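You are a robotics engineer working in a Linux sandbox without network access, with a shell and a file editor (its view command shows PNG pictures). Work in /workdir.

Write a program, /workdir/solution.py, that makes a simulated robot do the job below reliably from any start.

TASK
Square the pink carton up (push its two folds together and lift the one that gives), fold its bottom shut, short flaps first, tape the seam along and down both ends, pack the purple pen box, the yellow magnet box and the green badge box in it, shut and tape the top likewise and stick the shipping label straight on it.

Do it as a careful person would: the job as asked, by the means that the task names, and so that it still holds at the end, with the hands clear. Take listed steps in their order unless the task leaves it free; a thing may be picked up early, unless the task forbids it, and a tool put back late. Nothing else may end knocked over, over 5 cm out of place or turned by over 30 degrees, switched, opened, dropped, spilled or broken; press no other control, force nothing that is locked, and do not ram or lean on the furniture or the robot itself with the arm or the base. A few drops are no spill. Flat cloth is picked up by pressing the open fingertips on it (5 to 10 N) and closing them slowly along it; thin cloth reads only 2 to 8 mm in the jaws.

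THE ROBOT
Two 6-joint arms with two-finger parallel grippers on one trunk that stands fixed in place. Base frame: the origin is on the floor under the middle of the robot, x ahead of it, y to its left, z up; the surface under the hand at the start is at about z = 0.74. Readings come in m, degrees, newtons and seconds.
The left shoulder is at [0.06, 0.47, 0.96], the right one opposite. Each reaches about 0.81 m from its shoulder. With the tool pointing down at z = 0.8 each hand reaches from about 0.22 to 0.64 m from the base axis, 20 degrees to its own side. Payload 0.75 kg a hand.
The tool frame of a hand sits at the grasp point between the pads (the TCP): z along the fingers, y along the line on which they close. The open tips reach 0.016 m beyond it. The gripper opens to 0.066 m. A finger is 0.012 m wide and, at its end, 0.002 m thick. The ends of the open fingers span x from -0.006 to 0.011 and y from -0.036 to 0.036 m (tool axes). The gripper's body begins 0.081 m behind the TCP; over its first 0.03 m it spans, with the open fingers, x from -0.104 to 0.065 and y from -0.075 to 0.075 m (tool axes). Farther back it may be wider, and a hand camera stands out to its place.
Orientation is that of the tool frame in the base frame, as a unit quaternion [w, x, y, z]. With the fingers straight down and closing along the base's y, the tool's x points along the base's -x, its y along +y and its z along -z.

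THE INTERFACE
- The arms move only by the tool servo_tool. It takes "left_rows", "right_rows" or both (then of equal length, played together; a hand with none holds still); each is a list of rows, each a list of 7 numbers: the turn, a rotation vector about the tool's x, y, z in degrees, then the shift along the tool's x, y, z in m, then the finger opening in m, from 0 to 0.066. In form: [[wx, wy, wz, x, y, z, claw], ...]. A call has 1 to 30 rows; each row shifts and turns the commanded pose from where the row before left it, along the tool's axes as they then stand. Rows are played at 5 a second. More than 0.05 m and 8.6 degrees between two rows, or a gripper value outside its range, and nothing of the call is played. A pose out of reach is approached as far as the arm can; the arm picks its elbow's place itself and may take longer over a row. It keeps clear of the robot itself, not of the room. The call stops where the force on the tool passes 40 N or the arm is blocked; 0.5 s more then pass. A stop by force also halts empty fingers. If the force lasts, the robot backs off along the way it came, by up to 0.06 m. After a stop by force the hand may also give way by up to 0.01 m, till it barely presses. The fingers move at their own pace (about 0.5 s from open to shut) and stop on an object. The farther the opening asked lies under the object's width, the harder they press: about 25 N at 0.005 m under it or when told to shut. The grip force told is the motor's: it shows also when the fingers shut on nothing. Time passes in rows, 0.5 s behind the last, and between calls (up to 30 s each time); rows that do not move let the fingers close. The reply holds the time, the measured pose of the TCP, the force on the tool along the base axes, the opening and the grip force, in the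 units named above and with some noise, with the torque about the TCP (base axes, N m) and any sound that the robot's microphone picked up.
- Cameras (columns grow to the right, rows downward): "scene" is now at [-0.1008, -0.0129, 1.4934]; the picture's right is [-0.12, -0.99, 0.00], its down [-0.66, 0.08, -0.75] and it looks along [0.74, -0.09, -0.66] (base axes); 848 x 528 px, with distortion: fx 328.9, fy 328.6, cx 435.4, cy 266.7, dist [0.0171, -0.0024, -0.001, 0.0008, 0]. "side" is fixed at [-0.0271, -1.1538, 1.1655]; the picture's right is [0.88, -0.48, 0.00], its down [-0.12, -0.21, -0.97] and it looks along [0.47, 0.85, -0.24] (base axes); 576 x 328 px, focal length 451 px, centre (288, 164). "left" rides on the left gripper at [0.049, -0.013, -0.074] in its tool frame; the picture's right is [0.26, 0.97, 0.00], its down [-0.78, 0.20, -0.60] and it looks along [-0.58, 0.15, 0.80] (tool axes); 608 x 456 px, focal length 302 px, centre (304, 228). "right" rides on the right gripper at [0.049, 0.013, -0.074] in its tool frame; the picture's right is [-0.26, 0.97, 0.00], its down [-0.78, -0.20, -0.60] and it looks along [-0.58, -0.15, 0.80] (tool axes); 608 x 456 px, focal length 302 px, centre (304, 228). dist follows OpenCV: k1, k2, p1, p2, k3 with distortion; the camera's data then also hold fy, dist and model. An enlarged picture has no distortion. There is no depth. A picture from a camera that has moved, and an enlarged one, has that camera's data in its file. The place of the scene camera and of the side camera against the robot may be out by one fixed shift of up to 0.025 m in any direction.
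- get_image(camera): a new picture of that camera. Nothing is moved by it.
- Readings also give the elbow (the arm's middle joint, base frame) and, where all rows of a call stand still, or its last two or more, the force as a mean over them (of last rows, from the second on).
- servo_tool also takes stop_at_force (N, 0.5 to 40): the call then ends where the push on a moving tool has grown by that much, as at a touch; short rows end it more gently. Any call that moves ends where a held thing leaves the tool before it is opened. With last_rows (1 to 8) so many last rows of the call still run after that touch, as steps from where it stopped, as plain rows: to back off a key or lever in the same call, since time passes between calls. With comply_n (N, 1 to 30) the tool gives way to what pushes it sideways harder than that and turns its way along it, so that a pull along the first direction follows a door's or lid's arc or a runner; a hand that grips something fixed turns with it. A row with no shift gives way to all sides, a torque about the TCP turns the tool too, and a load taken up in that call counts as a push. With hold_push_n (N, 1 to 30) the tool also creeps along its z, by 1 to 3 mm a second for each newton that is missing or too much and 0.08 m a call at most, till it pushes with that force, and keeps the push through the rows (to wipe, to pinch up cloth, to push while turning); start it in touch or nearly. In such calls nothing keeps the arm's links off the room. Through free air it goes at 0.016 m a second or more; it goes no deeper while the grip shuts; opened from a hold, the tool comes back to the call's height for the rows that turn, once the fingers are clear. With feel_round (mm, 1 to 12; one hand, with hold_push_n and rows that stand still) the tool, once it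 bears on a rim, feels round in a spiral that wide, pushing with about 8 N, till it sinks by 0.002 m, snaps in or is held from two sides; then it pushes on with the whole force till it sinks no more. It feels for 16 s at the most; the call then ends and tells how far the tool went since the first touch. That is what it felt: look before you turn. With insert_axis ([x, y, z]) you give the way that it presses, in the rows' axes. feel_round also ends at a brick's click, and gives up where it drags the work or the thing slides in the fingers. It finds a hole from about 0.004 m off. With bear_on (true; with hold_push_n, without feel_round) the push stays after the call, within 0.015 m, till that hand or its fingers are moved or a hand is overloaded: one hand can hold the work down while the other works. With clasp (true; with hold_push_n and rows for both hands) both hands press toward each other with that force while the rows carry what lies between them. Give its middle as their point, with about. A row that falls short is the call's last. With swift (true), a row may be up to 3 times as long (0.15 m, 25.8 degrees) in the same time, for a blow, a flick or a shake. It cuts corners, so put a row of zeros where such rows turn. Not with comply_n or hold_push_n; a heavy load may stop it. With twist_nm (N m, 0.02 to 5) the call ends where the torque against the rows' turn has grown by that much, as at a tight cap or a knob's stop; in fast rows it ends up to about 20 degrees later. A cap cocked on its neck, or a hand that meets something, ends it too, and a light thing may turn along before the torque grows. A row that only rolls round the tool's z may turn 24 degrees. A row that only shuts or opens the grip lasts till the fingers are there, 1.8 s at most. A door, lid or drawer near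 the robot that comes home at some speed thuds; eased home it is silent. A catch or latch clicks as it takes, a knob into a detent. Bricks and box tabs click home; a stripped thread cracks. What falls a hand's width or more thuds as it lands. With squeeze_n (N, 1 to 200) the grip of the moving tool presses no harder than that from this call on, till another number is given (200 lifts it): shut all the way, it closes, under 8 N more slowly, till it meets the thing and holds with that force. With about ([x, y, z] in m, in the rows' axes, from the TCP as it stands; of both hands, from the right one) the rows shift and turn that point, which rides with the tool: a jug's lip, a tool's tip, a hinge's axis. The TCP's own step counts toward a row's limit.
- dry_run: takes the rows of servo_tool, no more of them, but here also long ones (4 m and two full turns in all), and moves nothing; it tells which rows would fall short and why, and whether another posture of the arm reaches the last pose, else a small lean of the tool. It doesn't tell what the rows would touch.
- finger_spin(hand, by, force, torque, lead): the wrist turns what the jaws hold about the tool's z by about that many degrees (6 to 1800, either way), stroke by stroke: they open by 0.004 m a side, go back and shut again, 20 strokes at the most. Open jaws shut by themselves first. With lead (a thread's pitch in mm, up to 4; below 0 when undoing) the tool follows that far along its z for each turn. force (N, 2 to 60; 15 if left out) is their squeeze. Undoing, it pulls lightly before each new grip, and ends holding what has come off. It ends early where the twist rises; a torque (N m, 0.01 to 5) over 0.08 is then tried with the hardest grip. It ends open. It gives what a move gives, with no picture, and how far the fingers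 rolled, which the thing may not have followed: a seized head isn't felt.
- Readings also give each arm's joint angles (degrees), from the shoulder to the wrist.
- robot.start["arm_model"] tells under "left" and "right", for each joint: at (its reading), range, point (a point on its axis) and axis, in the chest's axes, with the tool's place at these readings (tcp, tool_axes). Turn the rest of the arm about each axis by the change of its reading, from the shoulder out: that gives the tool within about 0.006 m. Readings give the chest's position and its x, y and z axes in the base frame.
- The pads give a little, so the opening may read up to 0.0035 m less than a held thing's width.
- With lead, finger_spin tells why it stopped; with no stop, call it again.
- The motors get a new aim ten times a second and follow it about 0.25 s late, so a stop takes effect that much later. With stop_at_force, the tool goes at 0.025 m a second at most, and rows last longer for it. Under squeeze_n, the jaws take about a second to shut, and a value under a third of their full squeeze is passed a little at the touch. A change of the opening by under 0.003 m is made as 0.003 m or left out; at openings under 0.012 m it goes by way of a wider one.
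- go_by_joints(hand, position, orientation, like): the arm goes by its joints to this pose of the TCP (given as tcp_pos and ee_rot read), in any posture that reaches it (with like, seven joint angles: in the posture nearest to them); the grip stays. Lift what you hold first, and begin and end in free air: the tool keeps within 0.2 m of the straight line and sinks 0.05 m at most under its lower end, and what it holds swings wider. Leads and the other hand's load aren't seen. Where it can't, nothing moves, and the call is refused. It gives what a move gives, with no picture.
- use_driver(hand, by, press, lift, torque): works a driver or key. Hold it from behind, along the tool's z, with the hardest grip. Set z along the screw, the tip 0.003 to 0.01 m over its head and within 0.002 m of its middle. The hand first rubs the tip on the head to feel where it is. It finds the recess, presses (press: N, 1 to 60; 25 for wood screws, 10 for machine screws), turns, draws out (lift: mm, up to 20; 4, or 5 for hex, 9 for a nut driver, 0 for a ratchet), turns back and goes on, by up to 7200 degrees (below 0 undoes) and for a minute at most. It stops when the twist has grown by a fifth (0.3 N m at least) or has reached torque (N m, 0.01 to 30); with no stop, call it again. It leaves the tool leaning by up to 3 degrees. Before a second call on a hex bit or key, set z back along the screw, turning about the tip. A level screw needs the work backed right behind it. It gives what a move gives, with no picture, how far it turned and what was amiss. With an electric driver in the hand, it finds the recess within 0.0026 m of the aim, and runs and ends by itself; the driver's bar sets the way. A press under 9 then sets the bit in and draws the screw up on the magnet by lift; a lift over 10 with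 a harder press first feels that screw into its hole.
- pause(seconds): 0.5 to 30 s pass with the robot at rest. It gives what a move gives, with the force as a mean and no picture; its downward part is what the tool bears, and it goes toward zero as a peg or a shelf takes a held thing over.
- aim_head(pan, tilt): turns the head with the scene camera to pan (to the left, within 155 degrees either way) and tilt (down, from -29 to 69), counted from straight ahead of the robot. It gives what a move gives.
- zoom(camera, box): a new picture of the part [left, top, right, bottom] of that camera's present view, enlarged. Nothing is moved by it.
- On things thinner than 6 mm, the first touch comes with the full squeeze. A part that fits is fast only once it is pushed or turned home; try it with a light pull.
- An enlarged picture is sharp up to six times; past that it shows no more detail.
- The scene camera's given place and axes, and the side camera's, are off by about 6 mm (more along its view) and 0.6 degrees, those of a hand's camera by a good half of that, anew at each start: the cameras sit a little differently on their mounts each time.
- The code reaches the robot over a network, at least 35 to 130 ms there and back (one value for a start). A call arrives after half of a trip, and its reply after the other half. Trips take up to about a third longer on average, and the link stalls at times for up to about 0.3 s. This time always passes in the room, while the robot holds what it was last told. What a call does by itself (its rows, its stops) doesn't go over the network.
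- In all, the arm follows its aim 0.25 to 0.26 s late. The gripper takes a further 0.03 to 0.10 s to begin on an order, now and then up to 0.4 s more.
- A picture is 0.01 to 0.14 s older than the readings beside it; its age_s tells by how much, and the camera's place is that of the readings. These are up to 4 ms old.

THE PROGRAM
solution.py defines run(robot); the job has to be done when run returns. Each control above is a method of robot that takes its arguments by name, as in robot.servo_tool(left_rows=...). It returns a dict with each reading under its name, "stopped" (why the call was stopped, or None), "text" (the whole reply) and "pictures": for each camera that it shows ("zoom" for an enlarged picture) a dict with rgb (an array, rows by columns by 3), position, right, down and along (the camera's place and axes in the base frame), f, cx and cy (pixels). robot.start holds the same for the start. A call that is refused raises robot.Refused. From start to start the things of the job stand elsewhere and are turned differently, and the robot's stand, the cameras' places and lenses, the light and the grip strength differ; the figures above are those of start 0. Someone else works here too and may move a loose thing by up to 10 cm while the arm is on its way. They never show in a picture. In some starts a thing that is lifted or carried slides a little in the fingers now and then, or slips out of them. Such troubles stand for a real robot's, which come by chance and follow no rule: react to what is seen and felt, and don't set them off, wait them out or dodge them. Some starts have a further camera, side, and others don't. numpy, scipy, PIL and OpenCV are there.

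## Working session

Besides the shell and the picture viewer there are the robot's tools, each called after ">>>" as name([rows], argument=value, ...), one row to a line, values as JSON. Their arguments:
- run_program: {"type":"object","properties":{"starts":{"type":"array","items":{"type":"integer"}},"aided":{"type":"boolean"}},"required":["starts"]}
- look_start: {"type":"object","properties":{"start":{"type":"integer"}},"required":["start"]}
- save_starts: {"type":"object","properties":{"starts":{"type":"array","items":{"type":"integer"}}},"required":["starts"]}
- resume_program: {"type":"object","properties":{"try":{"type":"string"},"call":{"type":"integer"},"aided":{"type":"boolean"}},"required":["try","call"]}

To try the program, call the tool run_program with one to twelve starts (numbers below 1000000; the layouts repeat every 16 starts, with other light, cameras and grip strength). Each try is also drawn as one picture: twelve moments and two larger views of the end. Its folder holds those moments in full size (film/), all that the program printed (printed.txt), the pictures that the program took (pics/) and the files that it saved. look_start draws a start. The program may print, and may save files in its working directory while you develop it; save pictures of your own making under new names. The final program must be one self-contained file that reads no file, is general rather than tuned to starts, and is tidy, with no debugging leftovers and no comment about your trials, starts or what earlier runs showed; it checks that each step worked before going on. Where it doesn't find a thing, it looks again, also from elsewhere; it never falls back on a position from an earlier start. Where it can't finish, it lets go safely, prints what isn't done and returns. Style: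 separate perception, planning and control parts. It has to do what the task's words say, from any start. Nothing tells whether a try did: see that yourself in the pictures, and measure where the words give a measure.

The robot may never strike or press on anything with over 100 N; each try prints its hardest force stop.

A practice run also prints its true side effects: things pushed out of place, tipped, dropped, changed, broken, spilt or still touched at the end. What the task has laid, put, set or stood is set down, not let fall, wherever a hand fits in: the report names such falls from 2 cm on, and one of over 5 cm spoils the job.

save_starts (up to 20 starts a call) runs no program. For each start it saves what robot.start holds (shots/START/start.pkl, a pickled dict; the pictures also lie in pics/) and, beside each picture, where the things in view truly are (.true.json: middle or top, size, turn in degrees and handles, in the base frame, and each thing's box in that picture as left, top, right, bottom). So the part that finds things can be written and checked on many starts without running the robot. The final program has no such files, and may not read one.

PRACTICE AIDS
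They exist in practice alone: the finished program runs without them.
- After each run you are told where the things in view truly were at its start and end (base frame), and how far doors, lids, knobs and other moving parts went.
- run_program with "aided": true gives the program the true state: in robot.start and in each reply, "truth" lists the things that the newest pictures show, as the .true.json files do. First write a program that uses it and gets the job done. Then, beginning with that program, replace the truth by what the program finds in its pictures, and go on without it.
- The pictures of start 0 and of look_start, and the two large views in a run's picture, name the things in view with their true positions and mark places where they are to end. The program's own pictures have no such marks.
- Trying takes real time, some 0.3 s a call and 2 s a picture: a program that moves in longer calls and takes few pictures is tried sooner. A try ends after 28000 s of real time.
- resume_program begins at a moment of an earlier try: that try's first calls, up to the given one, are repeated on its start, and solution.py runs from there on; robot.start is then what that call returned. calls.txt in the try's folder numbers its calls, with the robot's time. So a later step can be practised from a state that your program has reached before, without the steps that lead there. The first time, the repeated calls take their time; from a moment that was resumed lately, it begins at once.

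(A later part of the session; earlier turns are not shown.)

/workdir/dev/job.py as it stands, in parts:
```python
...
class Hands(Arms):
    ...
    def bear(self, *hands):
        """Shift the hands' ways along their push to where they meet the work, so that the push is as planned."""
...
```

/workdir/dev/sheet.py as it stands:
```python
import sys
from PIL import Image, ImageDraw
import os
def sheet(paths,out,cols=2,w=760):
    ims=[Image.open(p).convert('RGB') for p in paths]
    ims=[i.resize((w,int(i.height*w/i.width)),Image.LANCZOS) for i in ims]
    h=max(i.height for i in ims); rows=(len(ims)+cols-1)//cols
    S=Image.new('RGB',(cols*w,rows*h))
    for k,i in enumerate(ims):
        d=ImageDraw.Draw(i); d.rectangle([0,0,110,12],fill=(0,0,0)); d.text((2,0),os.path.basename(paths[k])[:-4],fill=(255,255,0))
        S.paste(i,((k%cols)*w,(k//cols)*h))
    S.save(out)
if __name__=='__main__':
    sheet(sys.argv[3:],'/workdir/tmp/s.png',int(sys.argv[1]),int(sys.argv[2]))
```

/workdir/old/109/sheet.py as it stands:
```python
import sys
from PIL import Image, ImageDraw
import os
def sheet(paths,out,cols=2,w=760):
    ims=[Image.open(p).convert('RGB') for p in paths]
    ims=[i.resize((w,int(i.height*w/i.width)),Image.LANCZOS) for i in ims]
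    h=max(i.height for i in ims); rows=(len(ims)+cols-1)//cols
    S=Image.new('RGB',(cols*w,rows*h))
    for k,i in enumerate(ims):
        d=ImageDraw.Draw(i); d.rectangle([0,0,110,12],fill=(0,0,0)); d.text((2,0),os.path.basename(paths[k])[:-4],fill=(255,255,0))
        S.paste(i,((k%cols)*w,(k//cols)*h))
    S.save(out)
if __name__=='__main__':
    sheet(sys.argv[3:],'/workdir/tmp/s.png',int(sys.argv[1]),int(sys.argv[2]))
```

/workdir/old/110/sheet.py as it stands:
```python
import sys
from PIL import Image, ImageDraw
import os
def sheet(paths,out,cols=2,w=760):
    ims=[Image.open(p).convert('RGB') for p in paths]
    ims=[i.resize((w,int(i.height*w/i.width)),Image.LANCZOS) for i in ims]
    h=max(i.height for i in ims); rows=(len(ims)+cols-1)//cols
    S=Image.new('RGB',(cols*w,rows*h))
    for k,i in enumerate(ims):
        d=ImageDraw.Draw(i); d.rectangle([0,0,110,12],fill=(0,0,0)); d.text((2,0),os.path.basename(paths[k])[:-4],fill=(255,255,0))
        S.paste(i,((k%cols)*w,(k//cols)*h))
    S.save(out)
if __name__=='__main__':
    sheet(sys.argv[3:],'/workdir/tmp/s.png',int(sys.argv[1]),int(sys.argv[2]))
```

```bash
cd /workdir; cat dev/vision.py
```

```text
from plan import *

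from scipy.ndimage import binary_fill_holes
from scipy.optimize import least_squares

# -------------------------------------------------------------- perception

POINT = np.array([0.003, 0, TIP])    # the middle of the shut fingers' ends, in the tool's axes
COLOURS = {'pink': (350, 21, 0.17), 'purple': (269, 24, 0.22), 'yellow': (48, 9, 0.3), 'green': (116, 30, 0.22),
           'orange': (28, 10, 0.5), 'teal': (183, 16, 0.33)}    # hue, its spread, least saturation


class Screen(np.ndarray):
    """The corners of a solid that hides those before it in a list."""


class View:
    """A picture with its colours balanced, and the camera that took it."""

    def __init__(self, picture, white, correction=np.zeros(6)):
        self.position = picture['position'] + correction[:3]
        self.axes = turned(correction[3:]) @ np.array([picture['right'], picture['down'], picture['along']])
        self.f, self.centre = picture['f'], np.array([picture['cx'], picture['cy']])
        self.rgb = cv2.GaussianBlur(picture['rgb'].astype(np.float32), (0, 0), 1.0) / np.float32(white)
        hue, saturation, self.value = cv2.split(cv2.cvtColor(self.rgb, cv2.COLOR_RGB2HSV))
        self.masks = {name: (np.abs(wrap(hue - middle)) < spread) & (saturation > least) & (saturation * self.value > 0.06)
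                      for name, (middle, spread, least) in COLOURS.items()}
        self.coloured = np.any(list(self.masks.values()), axis=0)
        self.dark = (self.value < 0.45) & ~self.coloured
        self.plain = ~self.coloured & ~self.dark

    def project(self, points):
        local = (np.asarray(points) - self.position) @ self.axes.T
        return self.centre + self.f * local[..., :2] / np.maximum(local[..., 2:], 0.02)

    def on_level(self, pixels, z):
        """Where the pixels' rays meet the height z."""
        rays = np.c_[(np.asarray(pixels) - self.centre) / self.f, np.ones(len(pixels))] @ self.axes
        return self.position + rays * (z - self.position[2]) / np.minimum(rays[:, 2:], -1e-3)

    def pixel_size(self, point):
        return (point - self.position) @ self.axes[2] / self.f

    def cover(self, solids):
        """The pixels that convex solids take up."""
        canvas = np.zeros(self.value.shape, np.uint8)
        for points in solids:
            cv2.fillConvexPoly(canvas, cv2.convexHull(np.int32(self.project(points) * 16)), int(not isinstance(points, Screen)), shift=4)
        return canvas

    def layer(self, colour, behind=False):
        """Where a colour is seen, and where it would be: the plain background, or that behind, shows round it."""
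        _, parts, statistics, _ = cv2.connectedComponentsWithStats(np.uint8(self.masks[colour]))
        areas = np.r_[0, statistics[1:, cv2.CC_STAT_AREA]]
        mask = (areas > areas.max() / 12)[parts]
        enclosed = binary_fill_holes(cv2.morphologyEx(np.uint8(mask), cv2.MORPH_CLOSE, np.ones((9, 9))))
        return mask, mask | (self.plain | behind) & ~enclosed


def blobs(mask, least=30):
    """The outlines of a mask's parts, the largest first."""
    outlines = cv2.findContours(np.uint8(mask), cv2.RETR_EXTERNAL, cv2.CHAIN_APPROX_NONE)[0]
    return sorted((o[:, 0] for o in outlines if cv2.contourArea(o) > least), key=cv2.contourArea, reverse=True)


def filled_in(outline, shape):
    return cv2.fillConvexPoly(np.zeros(shape, np.uint8), cv2.convexHull(outline), 1) > 0


def rectangle(points):
    """The smallest rectangle round points on one level, with u along its longer side, and its sides."""
    middle, sides, angle = cv2.minAreaRect(np.float32(points[:, :2]))
    return Place(np.r_[middle, points[0, 2]], wrap(angle + 90 * (sides[1] > sides[0]), 180)), sorted(sides, reverse=True)


def fit(view, layers, model, guess, spread, grains):
    """Make the outlines of model(values), a list of solids for each layer, match the picture, from coarse to fine.

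    Gives the values, and the share of the model's visible area that does not match.
    """
    guess, spread = np.array(guess, float), np.array(spread, float)
    corners = np.vstack(sum(model(guess), []))
    size, pixels = view.pixel_size(corners.mean(0)), view.project(corners)
    low = np.maximum(pixels.min(0) - 0.05 / size, 0).astype(int)
    high = np.maximum(pixels.max(0) + 0.05 / size, low + 1).astype(int)
    window = np.s_[low[1]:high[1], low[0]:high[0]]
    seen, known = (np.float32([layer[k][window] for layer in layers]) for k in (0, 1))
    if min(seen.shape[1:]) * size < 0.04:
        return guess, 1.0

    def drawn(x):
        return np.float32([view.cover(solids)[window] for solids in model(guess + x * spread)]) * known

    def residuals(x, grain):
        scale = min(1, size / grain)
        small = [cv2.GaussianBlur(cv2.resize(image, None, fx=scale, fy=scale, interpolation=cv2.INTER_AREA), (0, 0), 1)
                 for image in drawn(x) - seen]
        return np.r_[np.ravel(small) * 0.25 * (grain / 0.002) ** 1.2, x]

    x = np.zeros(len(guess))
    reach = [np.abs(view.project(np.vstack(sum(model(guess + step), []))) - pixels).max() * size for step in np.diag(spread / 10)]
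    for grain in grains:
        steps = np.diag(np.minimum(0.05 * grain / np.maximum(reach, 1e-6), 1))
        now = residuals(x, grain)
        for _ in range(8):
            slopes = np.array([(residuals(x + step, grain) - residuals(x - step, grain)) / (2 * step.sum()) for step in steps])
            change = -np.linalg.solve(slopes @ slopes.T, slopes @ now)
            trials = [(x + change * share, residuals(x + change * share, grain)) for share in (0.4, 1, 2)]
            best, after = min(trials, key=lambda trial: trial[1] @ trial[1])
            if after @ after > 0.998 * (now @ now):
                break
            x, now = best, after
    model_area = drawn(x)
    return guess + x * spread, np.abs(model_area - seen).sum() / max(model_area.sum(), 1)


# the things' shapes as lists of convex solids

def block(middle, axes, size):
    return np.array([middle + axes @ (np.multiply([x, y, z], size) / 2) for x in (-1, 1) for y in (-1, 1) for z in (-1, 1)])


def drum(middle, axes, radius, length):
    return np.array([middle + axes @ (along(angle) * radius + Z * z) for angle in range(0, 360, 15) for z in (-length / 2, length / 2)])


def carton_solids(eye, middle, u, v, shear, flaps, others):
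    """A tube and its flaps' faces toward the eye: those at one end stand at the given angles, the others all alike."""
    across, axis, body, faces = u * cosd(shear) + v * sind(shear), np.cross(u, v), [], []
    normal = np.cross(across, axis)
    walls = {'left': (across * WIDTH, v, u, LENGTH, LONG_HINGE), 'right': (-across * WIDTH, -v, u, LENGTH, LONG_HINGE),
             'far': (u * LENGTH, normal, across, WIDTH, SHORT_HINGE), 'near': (-u * LENGTH, -normal, across, WIDTH, SHORT_HINGE)}
    for name, (offset, out, side, length, hinge) in walls.items():
        for end, angle in ((axis, flaps.get(name, 0)), (-axis, others)):
            crease, outside = middle + (offset + out * CARD) / 2 + end * hinge, out * cosd(angle) + end * sind(angle)
            body += [crease + (out * CARD + side * length * s) / 2 for s in (-1, 1)]
            start = crease + outside * np.sign((eye - crease) @ outside) * CARD / 2
            faces.append(np.array([start + side * s * (length - CARD) / 2 + (end * cosd(angle) - out * sind(angle)) * r
                                   for s in (-1, 1) for r in (-CARD / 2, FLAP)]))
    return [np.array(body)] + faces


def gun_solids(roller, axes):
    """The orange parts, roll and tape, and the teal ones, hub and handle."""
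    roll = roller + axes @ GUN_ROLL
    web = np.vstack([drum(roller, axes, ROLLER, 0.048), block(roll + axes @ [-0.009, -0.051, 0], axes, np.array([0, 0, 0.048]))])
    return [[drum(roll, axes, 0.054, 0.048), web],
            [drum(roll, axes, 0.036, 0.05), block(roller + axes @ GUN_HANDLE, axes, np.array([0.114, 0.021, 0.035]))]]


# finding things in a view

def find_fingertips(view, p, R):
    """The pixel of the shut fingers' point, by the match of their dark wedge; None if it does not stand out."""
    def wedge(length):
        return [[p + R @ [POINT[0] + x * (0.006 + 0.2 * back), y * (0.0012 + 0.33 * back), TIP - back]
                 for back in (0, length) for x in (-1, 1) for y in (-1, 1)]]

    tip = view.project(p + R @ POINT)
    size = view.pixel_size(p)
    inside, band = view.cover(wedge(0.014)), int(0.012 / size) | 1
    outside = cv2.dilate(inside, cv2.getStructuringElement(cv2.MORPH_ELLIPSE, (band, band))) > view.cover(wedge(0.04))
    if not inside.any():
        return None
    x, y, w, h = cv2.boundingRect(np.uint8(outside) | inside)
    template = np.float32(inside / inside.sum() - outside / outside.sum())[y:y + h, x:x + w]
    scores = cv2.matchTemplate(np.clip((0.85 - view.value) / 0.3, 0, 1) * ~view.coloured, template, cv2.TM_CCORR)
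    rows, columns = np.indices(scores.shape)
    _, best, _, at = cv2.minMaxLoc(scores * (np.hypot(columns - x, rows - y) * size < 0.08))
    return tip + at - [x, y] if best > 0.68 else None


def calibration(sightings):
    """The camera's shift and turn, and each arm's joint offsets, that bring the fingertips onto their pixels."""
    spread = np.array([0.015] * 3 + [0.5] * 3 + [1, 0.3, 0.5, 2.5, 2, 0] * 2)

    def split(x):
        camera, *offsets = np.split(x * spread, 3)
        return camera, dict(zip(HANDS, offsets))

    def misses(x):
        camera, offsets = split(x)
        for view, hand, q, pixel in sightings:
            p, R = forward(hand, q + offsets[hand])
            local = turned(camera[3:]) @ view.axes @ (p + R @ POINT - view.position - camera[:3])
            yield local[:2] - (pixel - view.centre) / view.f * local[2]

    while all(sum(hand == sighting[1] for sighting in sightings) >= 5 for hand in HANDS):
        x = least_squares(lambda x: np.r_[np.ravel(list(misses(x))) / 0.001, x], np.zeros(len(spread))).x
        off = np.linalg.norm(list(misses(x)), axis=1)
        if off.max() < 0.003:
            return split(x)
        sightings = sightings[:off.argmax()] + sightings[off.argmax() + 1:]
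    return None


def table_white(picture):
    """The colour of the table, which stands for grey: the commonest of the light and pale ones."""
    samples = cv2.resize(np.float32(picture['rgb']), (32, 20), interpolation=cv2.INTER_AREA).reshape(-1, 3) + 1
    samples = samples[samples.max(1) > 0.45 * np.percentile(samples.max(1), 90)]
    paleness = samples.min(1) / samples.max(1)
    samples = samples[paleness > 0.85 * np.percentile(paleness, 85)]
    looks = np.log(samples) - np.log(samples).mean(1, keepdims=True) * 0.75
    alike = np.abs(looks[:, None] - looks).max(2) < 0.04
    return np.median(samples[alike[alike.sum(1).argmax()]], axis=0)


def find_table_edge(view):
    """How far ahead the table begins."""
    xs = np.arange(0.2, 0.45, 0.002)
    pixels = np.float32(view.project([[[x, y, TABLE] for x in xs] for y in np.linspace(-0.45, 0.4, 40)]))
    grey = cv2.remap(np.float32(view.plain & (view.value > 0.88)), pixels, None, cv2.INTER_NEAREST).mean(0)
    return xs[np.argmax(grey > grey.max() / 2)] if grey.max() > 0.25 else None


def on_table(view, mask, z, depth=0.82):
    """The mask's parts, largest first, as points on a level; those beyond the work's part of the table are left out."""
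    for outline in blobs(cv2.morphologyEx(np.uint8(mask), cv2.MORPH_CLOSE, np.ones((3, 3)))):
        points = view.on_level(outline, z)
        if 0.22 < points[:, 0].mean() < depth and abs(points[:, 1].mean()) < 0.75:
            yield outline, points


def find_box(view, name):
    """A box's place and its size as it lies, on its bottom or on a side."""
    length, width, height = BOXES[name]
    pixels = [outline for outline, _ in on_table(view, view.masks[name], TABLE + height / 2)]
    if not pixels:
        return None
    near = [p for p in pixels if np.linalg.norm(p.mean(0) - pixels[0].mean(0)) * view.pixel_size(X / 2 + Z * TABLE) < length]
    whole = filled_in(np.vstack(near), view.value.shape)
    first = rectangle(view.on_level(np.vstack(near), TABLE + height / 2))[0]
    layers, results = [(whole, whole | view.plain)], []
    for k, size in enumerate(([length, width, height], [length, height, width], [width, height, length])):
        for turn in (0, 45, 90, 135) if length < 0.1 else (0,):
            (x, y, yaw), misfit = fit(view, layers, lambda v: [[block([v[0], v[1], TABLE + size[2] / 2], rot(Z, v[2]), size)]],
                                      [*first.middle[:2], first.yaw + turn], [0.02, 0.02, 40], (0.003, 0.001))
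            results.append((misfit + 0.03 * (k > 0), Place(np.array([x, y, TABLE + size[2] / 2]), wrap(yaw, 180), size)))
        if min(misfit for misfit, _ in results) < 0.07:
            break
    misfit, box = min(results, key=lambda result: result[0])
    return box if misfit < 0.25 else None


def find_label(view, ground, z):
    """The bright label that lies level at the height z, within the outline of a mask."""
    for outline, points in on_table(view, ground, z):
        within = filled_in(outline, view.value.shape)
        paper = cv2.morphologyEx(np.uint8(within & view.plain & (view.value > 0.8)), cv2.MORPH_CLOSE, np.ones((5, 5)))
        for inner, points in on_table(view, cv2.morphologyEx(paper, cv2.MORPH_OPEN, np.ones((7, 7))), z):
            first, sides = rectangle(points)
            if abs(sides[0] - LABEL[0]) < 0.025 and abs(sides[1] - LABEL[1]) < 0.03:
                (x, y, yaw), misfit = fit(view, [(cv2.fillPoly(np.zeros_like(paper), [inner], 1), within)],
                                          lambda v: [[block([v[0], v[1], z], rot(Z, v[2]), [*LABEL, 0])]],
                                          [*first.middle[:2], first.yaw], [0.02, 0.02, 20], (0.003, 0.001))
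                if misfit < 0.15:
                    return Place(np.array([x, y, z]), wrap(yaw, 180))
    return None


def find_fed_label(view):
    feeder = cv2.morphologyEx(np.uint8((view.value < 0.62) & ~view.coloured), cv2.MORPH_OPEN, np.ones((3, 3)))
    return find_label(view, feeder, TABLE + FEEDER[2])


def find_lying_gun(view):
    """The roller and the axes of the gun: on its side plate as a rule, but after a fall on any of its sides."""
    level, layers = TABLE + GUN_LEVEL, [view.layer('orange'), view.layer('teal')]
    handle = next((points.mean(0) for _, points in on_table(view, view.masks['teal'], level, 0.95)), None)
    rolls = [points.mean(0) for _, points in on_table(view, view.masks['orange'], level, 0.95) if min(rectangle(points)[1]) > 0.04]
    if handle is None or not rolls:
        return None
    roll = min(rolls, key=lambda roll: np.linalg.norm(roll - handle))

    def matched(rise, turn, yaw):
        resting = rot(Y, -rise) @ rot(X, turn)
        height = TABLE + 0.004 * cosd(turn) ** 2 - np.vstack(sum(gun_solids(np.zeros(3), resting), []))[:, 2].min()

        def pose(v):
            axes = rot(Z, v[2]) @ resting
            return np.r_[v[:2] - (axes @ GUN_ROLL)[:2], height], axes

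        def solids(v):
            roller, axes = pose(v)
            plate = (roller + GUN_PLATE @ axes.T).view(Screen)
            return [layer + [plate] * int((view.position - plate[0]) @ axes[:, 2] < 0) for layer in gun_solids(roller, axes)]

        values, misfit = fit(view, layers, solids, [*roll[:2], yaw], [0.03, 0.03, 15], (0.012, 0.005, 0.0015))
        return misfit, pose(values)

    results = []
    for more in (0, 25, -25, 180):
        for rise, turn in GUN_RESTS:
            if not any(misfit < 0.25 for misfit, _ in results):
                results.append(matched(rise, turn, heading(roll - handle) - 12 * cosd(turn) + more))
    print('   gun misfit', [round(float(r[0]), 2) for r in results][-6:], np.round(min(results, key=lambda r: r[0])[1][0], 3), np.round(min(results, key=lambda r: r[0])[1][1][2], 1))  # dev
    misfit, gun = min(results, key=lambda result: result[0])
    return gun if misfit < 0.42 else None


def find_held_gun(view, carton, hold, p, R, push):
    """How the gun sits in a tool at p, R: it may have swung round the line on which the fingers close."""
    def solids(v):
        return gun_solids(*held_gun(hold.moved(*v), p, R, push))
    (orange, known), teal = (view.layer(colour, view.masks['pink']) for colour in ('orange', 'teal'))
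    clear = view.cover([block(carton.at(z=LID - 0.03), rot(Z, carton.yaw), [LENGTH + 0.02, 0.064, 0.06])]) == 0
    values, misfit = fit(view, [(orange & clear, known & clear), teal], solids, [0, 0, 0], [0.002, 8, 5], (0.012, 0.005, 0.002))
    print('   held', np.round(values * [1000, 1, 1]), round(misfit, 2))  # dev
    return hold.moved(*values) if misfit < 0.7 else None


def pink_middle(view, z):
    return next((points.mean(0) for outline, points in on_table(view, view.masks['pink'], z) if max(rectangle(points)[1]) > 0.15), None)


def find_tube(view):
    """The misfit of a carton that lies on a long wall, its place, and how far it has opened."""
    middle, results = pink_middle(view, TABLE + 0.06), []
    if middle is None:
        return None

    def place(v):
        return Place(np.array([v[0], v[1], TABLE + CARD + WIDTH / 2 * sind(v[3])]), v[2])
    for yaw, shear in ((-90, 85), (-90, 15), (-65, 10), (-90, 45), (-65, 85), (-115, 85), (-115, 10), (-40, 85)):
        values, misfit = fit(view, [view.layer('pink')], lambda v: [carton_solids(view.position, place(v).middle, place(v).u, Z, v[3], {}, 0)],
                             [*middle[:2], yaw, shear], [0.05, 0.05, 20, 30], (0.015, 0.006, 0.002))
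        results.append((misfit, place(values), values[3]))
        if misfit < 0.025:
            break
    print('   tube', [(round(float(r[0]), 3), round(r[2])) for r in results])  # dev
    best = min(results, key=lambda result: result[0])
    return best if best[0] < 0.12 else None


def find_carton(view, guess, flaps):
    """The misfit of a carton that stands as high as guess, its place, and the angles of its upper flaps."""
    height, layers, results = guess.middle[2], [view.layer('pink')], []
    spread = [0.03, 0.03, 15, 3 if height > UPRIGHT else 0.3, 12, 12, 12, 12]

    def solids(v):
        carton = Place(np.array([v[0], v[1], height]), v[2])
        return [carton_solids(view.position, carton.middle, carton.u, carton.a, v[3], dict(zip(flaps, v[4:])), 0 if height > UPRIGHT else 90)]

    middle = pink_middle(view, height)
    if middle is None:
        return None
    for start, turn in [(guess.middle, 0)] + [(middle, turn) for turn in (0, 30, -30, 60, -60, 90)]:
        values, misfit = fit(view, layers, solids, [*start[:2], wrap(guess.yaw + turn + 45, 180) - 45, 90, *flaps.values()], spread, (0.012, 0.005))
        for k in range(4, 8):
            for angle in (-20, 0, 30, 55) + (90,) * (k > 5):
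                trial, less = fit(view, layers, solids, np.r_[values[:k], angle, values[k + 1:]], spread, ())
                if less < misfit - 0.005:
                    values, misfit = trial, less
        results.append(fit(view, layers, solids, values, spread, (0.005, 0.002)))
        if results[-1][1] < 0.08:
            break
    values, misfit = min(results, key=lambda result: result[1])
    print('   carton', [round(float(r[1]), 3) for r in results], np.round(values[:2] * 1000), np.round(values[2:]))  # dev
    carton = Place(np.r_[values[:2], height], values[2], (LENGTH + 2 * CARD, WIDTH + 2 * CARD))
    return (misfit, carton, dict(zip(flaps, np.minimum(values[4:], 95)))) if misfit < 0.12 else None


def find_standing(view, guess, flaps):
    """The place of a carton that stands on its flaps; False if it is lying."""
    standing = find_carton(view, guess, flaps)
    lying = None if standing and standing[0] < 0.03 else find_tube(view)
    if standing and (not lying or standing[0] < lying[0]):
        return standing[1]
    return False if lying else None


def find_packed(view, carton, name):
    """True if the box shows in the carton's mouth; else its place on the table."""
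    mouth = view.cover([block(carton.at(z=LID + FLAP / 2), rot(Z, carton.yaw), [LENGTH, WIDTH, FLAP])]) > 0
    inside, area = view.masks[name] & mouth, view.pixel_size(carton.middle) ** 2
    if cv2.morphologyEx(np.uint8(inside), cv2.MORPH_OPEN, np.ones((3, 3))).sum() * area > max(4e-5, view.masks[name].sum() * area / 2):
        return True
    return find_box(view, name)


def taped(view, carton, spots, half):
    """The share of the spots (u, z) that tape crosses within half of the seam's line; it is much less blue than the card."""
    points = [[carton.at(u, a, LID + z) for a in np.arange(-half, half + 0.001, 0.004)] for u, z in spots]
    red, green, blue = cv2.remap(view.rgb, np.float32(view.project(points)), None, cv2.INTER_LINEAR).T
    print('   tape', ''.join('%x' % min(n, 15) for n in (green - blue > 0.13 * red).sum(0)))  # dev
    return np.mean((green - blue > 0.13 * red).sum(0) >= 7)


def seam_tape(view, carton):
    return taped(view, carton, [(u, 0) for u in np.arange(-0.11, 0.111, 0.004)], 0.018)


def end_is_taped(view, carton, end):
    """Whether the tape runs down the far (1) or the near (-1) end."""
    taped(view, carton, [(end * (LENGTH / 2 + CARD), -down) for down in np.arange(0, 0.1, 0.005)], 0.044)  # dev
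    return taped(view, carton, [(end * (LENGTH / 2 + CARD), -down) for down in np.arange(0.016, 0.043, 0.002)], 0.044) > 0.75


class Eyes:
    """Finds things with the head's camera and, where that fails, from elsewhere."""

    WHOLE = (np.array([0.48, -0.08, TABLE]), 0.38)
    OPEN_FLAPS = {'left': -15, 'right': -15, 'near': 0, 'far': 0}

    def __init__(self, arms):
        self.arms, self.correction, self.pan = arms, np.zeros(6), None

    def turn_head(self, pan):
        if pan != self.pan:
            self.arms.call('aim_head', pan=pan, tilt=50)
            self.pan, self.overview = pan, self.arms.call('get_image', camera='scene')['pictures']['scene']

    def zoom(self, point, half):
        """A picture that reaches half above and below a point."""
        whole = View(self.overview, 255, self.correction)
        size = np.array(whole.value.shape[::-1])
        reach = size * min(half / whole.pixel_size(point) / size[1], 0.49)
        middle = np.clip(whole.project(point), reach, size - reach)
        return self.arms.call('zoom', camera='scene', box=np.int32([middle - reach, middle + reach]).ravel().tolist())['pictures']['zoom']

    def view(self, point, half):
        self.turn_head(0)
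        return View(self.zoom(point, half), self.white, self.correction)

    def hand_view(self, hand):
        arm = self.arms[hand]
        picture, (p, R) = self.arms.call('get_image', camera=hand)['pictures'][hand], forward(hand, arm.q - arm.offset)
        placed = {key: arm.R @ R.T @ picture[key] for key in ('right', 'down', 'along')}
        return View({**picture, **placed, 'position': arm.p + arm.R @ R.T @ (picture['position'] - p)}, table_white(picture))

    def views(self, point, half):
        yield self.view(point, half)
        for pan in (0, 20, -20):
            self.turn_head(pan)
            yield View(self.zoom(*self.WHOLE), self.white, self.correction)
        yield from map(self.hand_view, HANDS)

    def find(self, what, finder, point=WHOLE[0], half=WHOLE[1]):
        found = next((found for found in map(finder, self.views(point, half)) if found is not None), None)
        require(found is not None, f'the {what} is not to be seen')
        return found

    def balance(self):
        self.turn_head(0)
        self.white = table_white(self.zoom(*self.WHOLE))

    def sighting(self, hand):
        """The view and the pixel of a hand's shut fingertips, with its joints as they read."""
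        arm = self.arms[hand]
        view = self.view(arm.tip, 0.11)
        pixel = find_fingertips(view, arm.p, arm.R)
        return [] if pixel is None else [(view, hand, arm.q, pixel)]

    def boxes(self, names):
        view = self.view(*self.WHOLE)
        return {name: find_box(view, name) or self.find(f'{name} box', lambda view: find_box(view, name)) for name in names}

    def carton(self, guess, flaps):
        return self.find('carton', lambda view: find_carton(view, guess, flaps), guess.at(z=0.01), 0.22)[1:]
```

```bash
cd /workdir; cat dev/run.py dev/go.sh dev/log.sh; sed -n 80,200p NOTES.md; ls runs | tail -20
```

```text
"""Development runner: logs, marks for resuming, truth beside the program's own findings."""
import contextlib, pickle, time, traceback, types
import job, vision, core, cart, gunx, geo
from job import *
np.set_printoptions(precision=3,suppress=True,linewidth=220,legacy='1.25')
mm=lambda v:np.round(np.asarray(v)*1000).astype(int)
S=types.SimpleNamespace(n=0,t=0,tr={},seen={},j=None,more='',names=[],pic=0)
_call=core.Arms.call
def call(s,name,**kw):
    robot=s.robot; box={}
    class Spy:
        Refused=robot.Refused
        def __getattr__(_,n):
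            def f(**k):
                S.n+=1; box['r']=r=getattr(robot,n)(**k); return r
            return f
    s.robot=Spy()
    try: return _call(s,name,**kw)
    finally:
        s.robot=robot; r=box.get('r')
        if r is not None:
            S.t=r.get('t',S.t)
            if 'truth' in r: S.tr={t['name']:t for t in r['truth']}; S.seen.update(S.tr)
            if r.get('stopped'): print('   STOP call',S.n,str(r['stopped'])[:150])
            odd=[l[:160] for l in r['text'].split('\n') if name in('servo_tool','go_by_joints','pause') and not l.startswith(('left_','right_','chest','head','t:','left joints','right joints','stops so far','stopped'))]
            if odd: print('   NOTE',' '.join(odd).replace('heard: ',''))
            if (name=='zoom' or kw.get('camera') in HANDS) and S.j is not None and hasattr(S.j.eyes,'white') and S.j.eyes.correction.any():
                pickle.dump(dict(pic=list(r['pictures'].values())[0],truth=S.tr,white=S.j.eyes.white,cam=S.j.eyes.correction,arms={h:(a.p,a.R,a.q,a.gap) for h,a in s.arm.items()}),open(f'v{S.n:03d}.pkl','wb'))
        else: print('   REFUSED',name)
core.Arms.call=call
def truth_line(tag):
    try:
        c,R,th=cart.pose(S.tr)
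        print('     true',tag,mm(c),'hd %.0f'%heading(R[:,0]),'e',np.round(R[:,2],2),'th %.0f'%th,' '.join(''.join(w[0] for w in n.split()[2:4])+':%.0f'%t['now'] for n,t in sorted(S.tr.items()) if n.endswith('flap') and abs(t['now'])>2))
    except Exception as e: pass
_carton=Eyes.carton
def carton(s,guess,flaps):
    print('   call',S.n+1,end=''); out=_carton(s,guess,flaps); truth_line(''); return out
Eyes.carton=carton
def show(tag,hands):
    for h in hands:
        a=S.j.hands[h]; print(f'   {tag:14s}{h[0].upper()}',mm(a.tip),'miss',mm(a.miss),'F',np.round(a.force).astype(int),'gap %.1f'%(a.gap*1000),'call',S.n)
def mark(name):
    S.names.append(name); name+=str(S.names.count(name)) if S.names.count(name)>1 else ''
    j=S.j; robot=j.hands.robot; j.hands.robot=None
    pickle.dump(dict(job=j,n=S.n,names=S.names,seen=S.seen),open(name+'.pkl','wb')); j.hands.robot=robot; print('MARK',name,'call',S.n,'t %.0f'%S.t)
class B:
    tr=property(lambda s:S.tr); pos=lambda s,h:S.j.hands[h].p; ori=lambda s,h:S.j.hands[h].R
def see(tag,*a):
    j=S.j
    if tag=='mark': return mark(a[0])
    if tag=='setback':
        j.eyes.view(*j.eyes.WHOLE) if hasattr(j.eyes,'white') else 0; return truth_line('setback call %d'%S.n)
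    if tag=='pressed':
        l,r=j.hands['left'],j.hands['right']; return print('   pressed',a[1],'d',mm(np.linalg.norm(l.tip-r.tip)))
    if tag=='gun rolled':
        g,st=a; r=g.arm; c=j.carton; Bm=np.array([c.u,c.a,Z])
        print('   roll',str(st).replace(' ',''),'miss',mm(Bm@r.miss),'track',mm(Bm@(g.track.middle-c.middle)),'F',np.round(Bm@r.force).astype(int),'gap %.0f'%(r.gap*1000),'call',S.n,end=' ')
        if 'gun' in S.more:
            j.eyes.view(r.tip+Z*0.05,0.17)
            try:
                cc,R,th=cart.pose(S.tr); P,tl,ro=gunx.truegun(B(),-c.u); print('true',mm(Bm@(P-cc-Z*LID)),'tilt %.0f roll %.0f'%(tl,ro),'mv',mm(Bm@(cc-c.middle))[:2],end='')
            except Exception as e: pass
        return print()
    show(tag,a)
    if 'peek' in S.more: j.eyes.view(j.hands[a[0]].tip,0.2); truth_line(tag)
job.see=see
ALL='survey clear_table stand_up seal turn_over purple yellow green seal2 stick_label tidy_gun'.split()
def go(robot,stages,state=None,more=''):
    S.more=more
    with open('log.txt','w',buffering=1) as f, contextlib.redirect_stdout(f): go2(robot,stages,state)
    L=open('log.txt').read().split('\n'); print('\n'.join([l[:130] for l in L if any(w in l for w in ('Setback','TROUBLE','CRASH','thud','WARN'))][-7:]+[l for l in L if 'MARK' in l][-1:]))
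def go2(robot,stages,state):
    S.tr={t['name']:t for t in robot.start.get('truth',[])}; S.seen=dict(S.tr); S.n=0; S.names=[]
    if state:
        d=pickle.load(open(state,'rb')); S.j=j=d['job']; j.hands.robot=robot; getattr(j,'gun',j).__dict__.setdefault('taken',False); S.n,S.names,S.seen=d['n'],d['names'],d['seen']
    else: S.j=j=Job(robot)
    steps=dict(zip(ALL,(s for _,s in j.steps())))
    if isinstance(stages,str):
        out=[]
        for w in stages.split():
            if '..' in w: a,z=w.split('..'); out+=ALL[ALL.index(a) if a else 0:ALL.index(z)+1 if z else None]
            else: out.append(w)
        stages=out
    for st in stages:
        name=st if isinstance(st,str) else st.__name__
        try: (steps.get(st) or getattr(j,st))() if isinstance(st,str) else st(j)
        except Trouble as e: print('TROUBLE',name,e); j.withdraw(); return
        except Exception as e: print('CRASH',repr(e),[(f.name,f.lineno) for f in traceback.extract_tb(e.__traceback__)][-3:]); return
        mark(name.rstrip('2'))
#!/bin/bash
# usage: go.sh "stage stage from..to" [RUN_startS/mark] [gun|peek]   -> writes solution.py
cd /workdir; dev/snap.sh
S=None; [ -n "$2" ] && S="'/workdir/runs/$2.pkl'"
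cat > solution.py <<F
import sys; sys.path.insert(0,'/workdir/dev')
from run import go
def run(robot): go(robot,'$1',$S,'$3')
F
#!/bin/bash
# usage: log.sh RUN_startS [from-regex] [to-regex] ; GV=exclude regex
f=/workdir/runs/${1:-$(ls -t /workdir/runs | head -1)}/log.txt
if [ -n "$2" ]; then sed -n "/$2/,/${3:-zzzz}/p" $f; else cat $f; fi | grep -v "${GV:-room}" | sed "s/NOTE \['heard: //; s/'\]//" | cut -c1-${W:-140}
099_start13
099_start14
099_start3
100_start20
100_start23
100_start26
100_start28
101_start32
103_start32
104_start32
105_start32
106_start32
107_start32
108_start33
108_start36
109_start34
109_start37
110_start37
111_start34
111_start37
```

```bash
cd /workdir
cat tmp/ed.py; W=170 GV='room\|carton \[\|   true\|tape ' dev/log.sh 111_start37 "MARK long2" | head -90
```

```text
def edit(f,pairs):
    f='/workdir/dev/'+f; s=open(f).read()
    for a,b in pairs:
        assert s.count(a)==1,(f,a,s.count(a)); s=s.replace(a,b)
    open(f,'w').write(s)
def swap(f,first,nxt,new):
    f='/workdir/dev/'+f; s=open(f).read(); a=s.index(first); b=s.index(nxt,a+1)
    open(f,'w').write(s[:a]+new+s[b:])
MARK long2 call 423 t 763
   gun misfit [0.16] [ 0.637 -0.522  0.769] [0. 0. 1.]
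   gun misfit [0.17] [ 0.637 -0.522  0.769] [0. 0. 1.]
   gun gripped   R [ 433 -531  749] miss [ 0 -2  0] F [ 0 -1  3] gap 22.6 call 430
   roll (0.162,-0.044,-15) miss [-5  1  5] track [ 5 -5  0] F [-4 -2 -3] gap 22 call 433 true [176  28 -45] tilt -9 roll -8 mv [ 3 -1]
   held -4.0 7.5 0.28
   roll (0.162,-0.044,-15) miss [-5  2 -3] track [ 5 -5  0] F [-1  1 -6] gap 22 call 436 true [176  -2 -54] tilt -10 roll -1 mv [ 3 -1]
   NOTE rip
   roll (0.136,-0.011,-22,-5,2) miss [-16   5   3] track [ 5 -5  0] F [ 0 -1 -2] gap 23 call 439 true [134   8 -16] tilt -17 roll -0 mv [ 3 -1]
   NOTE rip
   roll (0.134,0.03,-5,-1,-0.5) miss [-8  4  1] track [ 5 -5  0] F [ 4  2 -4] gap 22 call 441 true [145   2  24] tilt -0 roll -0 mv [ 3 -1]
   roll (0.11399999999999999,0.028,9.0,-0.5,0,0.0) miss [-5  4  1] track [5 0 0] F [ 3  3 -4] gap 22 call 443 true [136   9  28] tilt 16 roll -1 mv [ 3 -1]
   held -2.0 0.0 0.23
   roll (0.106,0.012,15.0,-0.5,6,0.0) miss [ 0 -6 -8] track [5 0 0] F [ 4  2 -4] gap 22 call 446 true [130  -6   4] tilt 21 roll 1 mv [ 3 -1]
   roll (0.11399999999999999,0.028,9.0,-0.5,0,0) miss [-5  3  6] track [5 0 0] F [-2 -1 -5] gap 22 call 448 true [133   5  33] tilt 16 roll -1 mv [ 3 -1]
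   held -1.0 -0.1 0.23
   roll (0.106,0.012,15.0,-0.5,8,0) miss [  2  -9 -11] track [5 0 0] F [ 5  2 -2] gap 22 call 451 true [131  -7   2] tilt 21 roll 1 mv [ 3 -1]
   roll (0.11399999999999999,0.028,9.0,-0.5,0,-0.01) miss [-6  0  2] track [5 0 0] F [-2 -2 -5] gap 22 call 453 true [134 -11  28] tilt 16 roll -0 mv [ 3 -1]
   held 0.0 0.4 0.21
   roll (0.106,0.012,15.0,-0.5,8,-0.01) miss [  2  -9 -10] track [5 0 0] F [ 5  2 -4] gap 22 call 456 true [131 -17   2] tilt 21 roll 1 mv [ 3 -1]
   roll (0.11399999999999999,0.028,9.0,-0.5,0,0.01) miss [-5 -1  4] track [5 0 0] F [-3 -2 -4] gap 22 call 458 true [134  10  31] tilt 16 roll -1 mv [ 3 -1]
   held -0.0 -0.6 0.25
   roll (0.106,0.012,15.0,-0.5,8,0.01) miss [  2  -8 -10] track [5 0 0] F [ 5  2 -2] gap 22 call 461 true [132   3   3] tilt 22 roll 1 mv [ 3 -1]
   roll (0.11399999999999999,0.028,9.0,-0.5,0,0) miss [-5  2  4] track [5 0 0] F [-2 -2 -5] gap 22 call 463 true [136   5  30] tilt 16 roll -2 mv [ 3 -1]
   held 0.0 0.7 0.22
   roll (0.106,0.012,15.0,-0.5,8,0) miss [  2  -8 -10] track [5 0 0] F [ 5  3 -3] gap 22 call 466 true [130  -9   2] tilt 21 roll 2 mv [ 3 -1]
   bear ('right',) 10
   bear ('right',) 8
   bear ('right',) 10
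   NOTE rip, rip
   roll (0.068,0.012,20.757575757575758,0,6) miss [ 20 -16  -9] track [  3   0 -28] F [ 9  1 -6] gap 23 call 471 true [137 -11 -14] tilt 35 roll 1 mv [ 1 -3]
   bear ('right',) 9
   bear ('right',) 3
   bear ('right',) 0
   roll (0.03,0.012,26.85714285714286,0,6) miss [ 16 -14  -8] track [  3   0 -40] F [ 8  2 -5] gap 25 call 475 true [135  -9 -11] tilt 45 roll 1 mv [-27  -3]
   roll (0.038,0.028,20.85714285714286,-0.5,0,0) miss [ 5 -1  4] track [  3   0 -40] F [ 1  1 -5] gap 23 call 477 true [127   4   6] tilt 37 roll -1 mv [-27  -3]
   held 3.0 0.7 0.74
   NOTE rip, rip
   roll (0.03,0.012,26.85714285714286,-0.5,8,0) miss [14 -9 -5] track [  3   0 -40] F [6 0 0] gap 25 call 480 true [135  -5 -10] tilt 45 roll 1 mv [-28  -4]
   bear ('right',) 4
   bear ('right',) 0
   roll (-0.01,0.012,34.285714285714285,0,6) miss [ 19 -13  -6] track [  3   0 -44] F [ 7  2 -5] gap 25 call 485 true [135 -18  -7] tilt 53 roll 2 mv [-62   0]
   roll (-0.002,0.028,28.285714285714285,-0.5,0,0) miss [3 2 9] track [  3   0 -44] F [ 1  0 -3] gap 23 call 487 true [119  -6  11] tilt 44 roll 1 mv [-62   0]
   held 1.0 1.5 0.88
   NOTE rip
   roll (-0.01,0.012,34.285714285714285,-0.5,8,0) miss [-3  8 11] track [  3   0 -44] F [-1  1  7] gap 26 call 490 true [109   1  10] tilt 54 roll 0 mv [-62   0]
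   bear ('right',) -11
   bear ('right',) -2
   NOTE rip, rip
   roll (-0.05,0.012,43.333333333333336,0,6) miss [-2 -3 -2] track [  4   0 -34] F [1 1 0] gap 25 call 493 true [64 -8 10] tilt 60 roll 1 mv [-62   0]
   bear ('right',) 2
   NOTE rip
   roll (-0.09,0.012,54.0,0,6) miss [-2 -1 -1] track [  4   0 -34] F [ 2 -1 -1] gap 25 call 495 true [14 -5 11] tilt 67 roll 0 mv [-62   0]
   bear ('right',) 1
   roll (-0.11,0.012,55,0,6) miss [-2 -1 -1] track [  4   0 -34] F [ 1 -3  0] gap 25 call 497 true [-7 -4 11] tilt 68 roll 0 mv [-62   0]
   roll (-0.122,0.012,55,0,6) miss [-2  0  0] track [  4   0 -34] F [ 2 -1  1] gap 25 call 499 true [-19  -4  11] tilt 68 roll 0 mv [-62   0]
   roll (-0.134,0.012,55,0,6) miss [-1 -1 -1] track [  4   0 -34] F [ 2 -2  0] gap 25 call 501 true [-31  -4  10] tilt 68 roll 0 mv [-62   0]
   roll (-0.146,0.012,55,0,6) miss [ 0 -1 -1] track [  4   0 -34] F [ 1 -3  1] gap 25 call 503 true [-43  -5  10] tilt 68 roll 0 mv [-62   0]
   NOTE snap, rip
   roll (-0.158,0.012,55,0,6) miss [-2 -2  0] track [  4   0 -34] F [ 2 -1  0] gap 25 call 505 true [-56  -3  10] tilt 68 roll 0 mv [-62   0]
   roll (-0.17,0.012,55,0,6) miss [-2 -1  1] track [  4   0 -34] F [ 2 -2  1] gap 24 call 507 true [-67  -1  11] tilt 68 roll 0 mv [-62   0]
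   NOTE rip
   roll (-0.182,0.012,55,0,6) miss [-3  0  2] track [  4   0 -34] F [ 1 -1  1] gap 24 call 509 true [-81  -1  10] tilt 67 roll 0 mv [-62   0]
   roll (-0.194,0.012,55,0,6) miss [-2  1  2] track [  4   0 -34] F [ 2 -1  1] gap 24 call 511 true [-93  -1  10] tilt 67 roll 0 mv [-62   0]
   NOTE snap
   gun laid      R [ 435 -538  753] miss [ 3 -2  3] F [ 3  0 -2] gap 21.8 call 520
Setback: the roller does not find the near edge
   gun misfit [0.18] [ 0.652 -0.522  0.769] [0. 0. 1.]
Setback: the carton cannot be drawn into place
   gun misfit [0.18] [ 0.652 -0.522  0.769] [0. 0. 1.]
Setback: the carton cannot be drawn into place
   gun misfit [0.17] [ 0.653 -0.523  0.769] [0. 0. 1.]
Setback: the carton cannot be drawn into place
   gun misfit [0.18] [ 0.652 -0.522  0.769] [0. 0. 1.]
Setback: the carton cannot be drawn into place
TROUBLE seal2 the seam is not taped
```

```bash
cd /workdir; ls runs/111_start37 | grep -v '^v' | head -30; ls runs/111_start37/pics | head -8; ls shots; for r in 101_start32 103_start32 108_start33 108_start36 109_start34 109_start37 111_start34 111_start37; do echo $r; grep -h "calibration" runs/$r/log.txt | cut -c1-260; grep -h "tube Place" runs/$r/log.txt | head -1 | cut -c1-140;  grep -h "roll (0.162,-0.044" runs/$r/log.txt | sed 's/.*true//' | head -4 | tr '\n' ';'; echo; done
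```

```text
calls.txt
clear_table.pkl
film
film.png
green.pkl
log.txt
long.pkl
long2.pkl
pics
printed.txt
purple.pkl
seal.pkl
short.pkl
short2.pkl
solution.py
stand_up.pkl
survey.pkl
turn_over.pkl
work.pkl
work2.pkl
yellow.pkl
000_left.json
000_left.png
000_right.json
000_right.png
000_scene.json
000_scene.png
000_side.json
000_side.png
0
1
10
11
12
13
14
15
2
20
23
26
28
3
32
4
5
6
7
8
9
101_start32
   calibration 16 [-0.021  0.001  0.012  0.141  0.437  0.082] {'left': array([ 0.148,  0.138,  0.255, -1.412,  2.369,  0.   ]), 'right': array([-1.09 , -0.079,  0.396,  3.115,  1.634,  0.   ])}
   tube Place(middle=array([ 0.467, -0.192,  0.745]), yaw=-93.55806139079789, size=None) 1.0033230551870815

103_start32

108_start33
   calibration 18 [ 0.018 -0.01   0.01   0.009 -0.507 -0.226] {'left': array([-0.623,  0.208,  0.173,  0.808,  0.841, -0.   ]), 'right': array([-0.405,  0.039,  0.409,  1.652, -0.399,  0.   ])}
   tube Place(middle=array([ 0.482, -0.206,  0.744]), yaw=-84.98543387945462, size=None) 0.3130648110729055
   roll (0.162,-0.044,-15) miss [-2  2  3] track [ 0 -5  0] F [-4 -3 -3] gap 22 call 200 ;   roll (0.162,-0.044,-15) miss [-4  4 -3] track [ 0 -5  0] F [-1 -1 -5] gap 22 call 202 ;
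108_start36
   calibration 18 [-0.003 -0.008 -0.003  0.485  0.259  0.241] {'left': array([-1.632, -0.028,  0.173,  3.625,  1.292,  0.   ]), 'right': array([-0.57 ,  0.018,  0.329,  1.449, -0.406,  0.   ])}
   tube Place(middle=array([ 0.425, -0.195,  0.746]), yaw=-77.90776557228135, size=None) 1.0640424849612913
   roll (0.162,-0.044,-15) miss [-2  4  3] track [ 0 -5  0] F [-4 -3 -4] gap 22 call 217 ;   roll (0.162,-0.044,-15) miss [-3  5 -2] track [ 0 -5  0] F [-2 -1 -5] gap 22 call 219 ;
109_start34
   calibration 17 [-0.009 -0.006  0.011 -0.111 -0.325 -0.099] {'left': array([-0.224,  0.27 ,  0.059,  1.863,  0.415,  0.   ]), 'right': array([-1.892,  0.095,  0.213,  2.521,  2.739,  0.   ])}
   tube Place(middle=array([ 0.468, -0.211,  0.745]), yaw=-69.41121278365124, size=None) 0.4165314711178638
   roll (0.162,-0.044,-15) miss [-2  2  0] track [ 0 -5  0] F [-3 -3 -4] gap 22 call 226 ;   roll (0.162,-0.044,-15) miss [-4  3 -4] track [ 0 -5  0] F [-1 -1 -5] gap 22 call 228 ;
109_start37
   calibration 15 [ 0.001 -0.008  0.007  0.009 -0.185  0.435] {'left': array([-0.489,  0.188,  0.1  ,  0.545,  0.71 , -0.   ]), 'right': array([ 2.348,  0.304,  0.302, -5.22 , -1.987,  0.   ])}
   tube Place(middle=array([ 0.412, -0.204,  0.746]), yaw=-81.08397834155933, size=None) 1.1170762705369413
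   roll (0.162,-0.044,-15) miss [-3  2  1] track [ 0 -5  0] F [-5 -2 -4] gap 22 call 228 ;   roll (0.162,-0.044,-15) miss [-4 -1 -5] track [ 0 -5  0] F [ 3  2 -6] gap 22 call 230 ;   roll (0.162,-0.044,-15) miss [4 2 7] track [-7 -5  0] F [ 1  0 -3] gap 22 call 234 ;   roll (0.162,-0.044,-15) miss [0 2 2] track [-7 -5  0] F [ 3  2 -4] gap 22 call 236 ;
111_start34
   calibration 17 [-0.009 -0.005  0.012 -0.1   -0.411 -0.123] {'left': array([-0.237,  0.326, -0.016,  1.923,  0.486, -0.   ]), 'right': array([-1.929,  0.108,  0.266,  2.559,  2.662,  0.   ])}
   tube Place(middle=array([ 0.468, -0.211,  0.745]), yaw=-69.51619781257975, size=None) 0.560602223856165
 [171  27 -42] tilt -11 roll -9 mv [8 6]; [170   7 -48] tilt -12 roll -2 mv [8 6]; [174  25 -37] tilt -10 roll -9 mv [ 8 10]; [173   2 -45] tilt -10 roll -2 mv [ 8 10];
111_start37
   calibration 15 [ 0.002 -0.007  0.007  0.023 -0.227  0.48 ] {'left': array([-0.565,  0.202,  0.213,  0.59 ,  0.649,  0.   ]), 'right': array([ 2.388,  0.371,  0.226, -5.275, -1.987,  0.   ])}
   tube Place(middle=array([ 0.413, -0.204,  0.745]), yaw=-81.00519304463255, size=None) 0.9193014773670285
 [171  16 -48] tilt -10 roll -4 mv [ 2 -1]; [173   2 -54] tilt -10 roll -1 mv [ 2 -1]; [176  28 -45] tilt -9 roll -8 mv [ 3 -1]; [176  -2 -54] tilt -10 roll -1 mv [ 3 -1];
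```

>>> save_starts(starts=[33,34,36,37])

```text
shots/33: start.pkl, pics/000_scene.true.json, pics/000_right.true.json, pics/000_left.true.json, pics/000_side.true.json
shots/34: start.pkl, pics/000_scene.true.json, pics/000_right.true.json, pics/000_left.true.json, pics/000_side.true.json
shots/36: start.pkl, pics/000_scene.true.json, pics/000_right.true.json, pics/000_left.true.json, pics/000_side.true.json
shots/37: start.pkl, pics/000_scene.true.json, pics/000_right.true.json, pics/000_left.true.json, pics/000_side.true.json
```

```bash
cd /workdir; python3 dev/sheet.py 4 450 runs/111_start37/pics/000_left.png runs/111_start37/pics/000_right.png runs/111_start34/pics/000_left.png runs/111_start34/pics/000_right.png runs/108_start33/pics/000_left.png runs/108_start33/pics/000_right.png runs/108_start36/pics/000_left.png runs/108_start36/pics/000_right.png; cat dev/gunx.py
```

```text
from bot import *
from geo import *
def gunname(b): return [n for n in b.tr if 'gun' in n][0]
def inhand(b):
    t=b.tr[gunname(b)]; R=b.ori('right'); p=b.pos('right')
    c=R.T@(t['centre']-p); h=R.T@(t['handles'][0]-p)
    d=c-h; x=unit(d+Y*0.0175); y=unit(-Y+x*x[1]); G=np.column_stack([x,y,np.cross(x,y)])
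    return h+G@[0.235,-0.033,0],G
def truegun(b,T):
    """roller, tilt; assumes the gun's plane is upright"""
    t=b.tr[gunname(b)]; c=np.array(t['centre']); h=np.array(t['handles'][0]); d=c-h
    tilt=np.degrees(np.arctan2(-d@T,-d[2])-np.arctan2(0.0175,0.0935))
    x=unit(d)*1.0; z=unit(np.cross(np.cross(d,np.cross(Z,T)),d)); x=rot(z,-np.degrees(np.arctan2(0.0175,0.0935)))@x; y=np.cross(z,x)
    return h+x*0.235-y*0.033,tilt,np.degrees(np.arcsin(z[2]))
def handfor(gp,gR,P,T,tilt):
    """hand pose with roller at P, travel T, handle leaning forward by tilt"""
    x=-Z*np.cos(np.radians(tilt))-T*np.sin(np.radians(tilt)); z=np.cross(Z,T); W=np.column_stack([x,np.cross(z,x),z])
    R=W@gR.T; return P-R@gp,R
def roller(b,gp): return b.pos('right')+b.ori('right')@gp
def grasp(beta,xg=-0.2,depth=0.004):
    b=np.radians(beta); z=np.array([np.cos(b),0,-np.sin(b)]); x=np.array([np.sin(b),0,np.cos(b)])
    return np.array([xg,0.033,0])+z*depth,frame(z,x=x)
```

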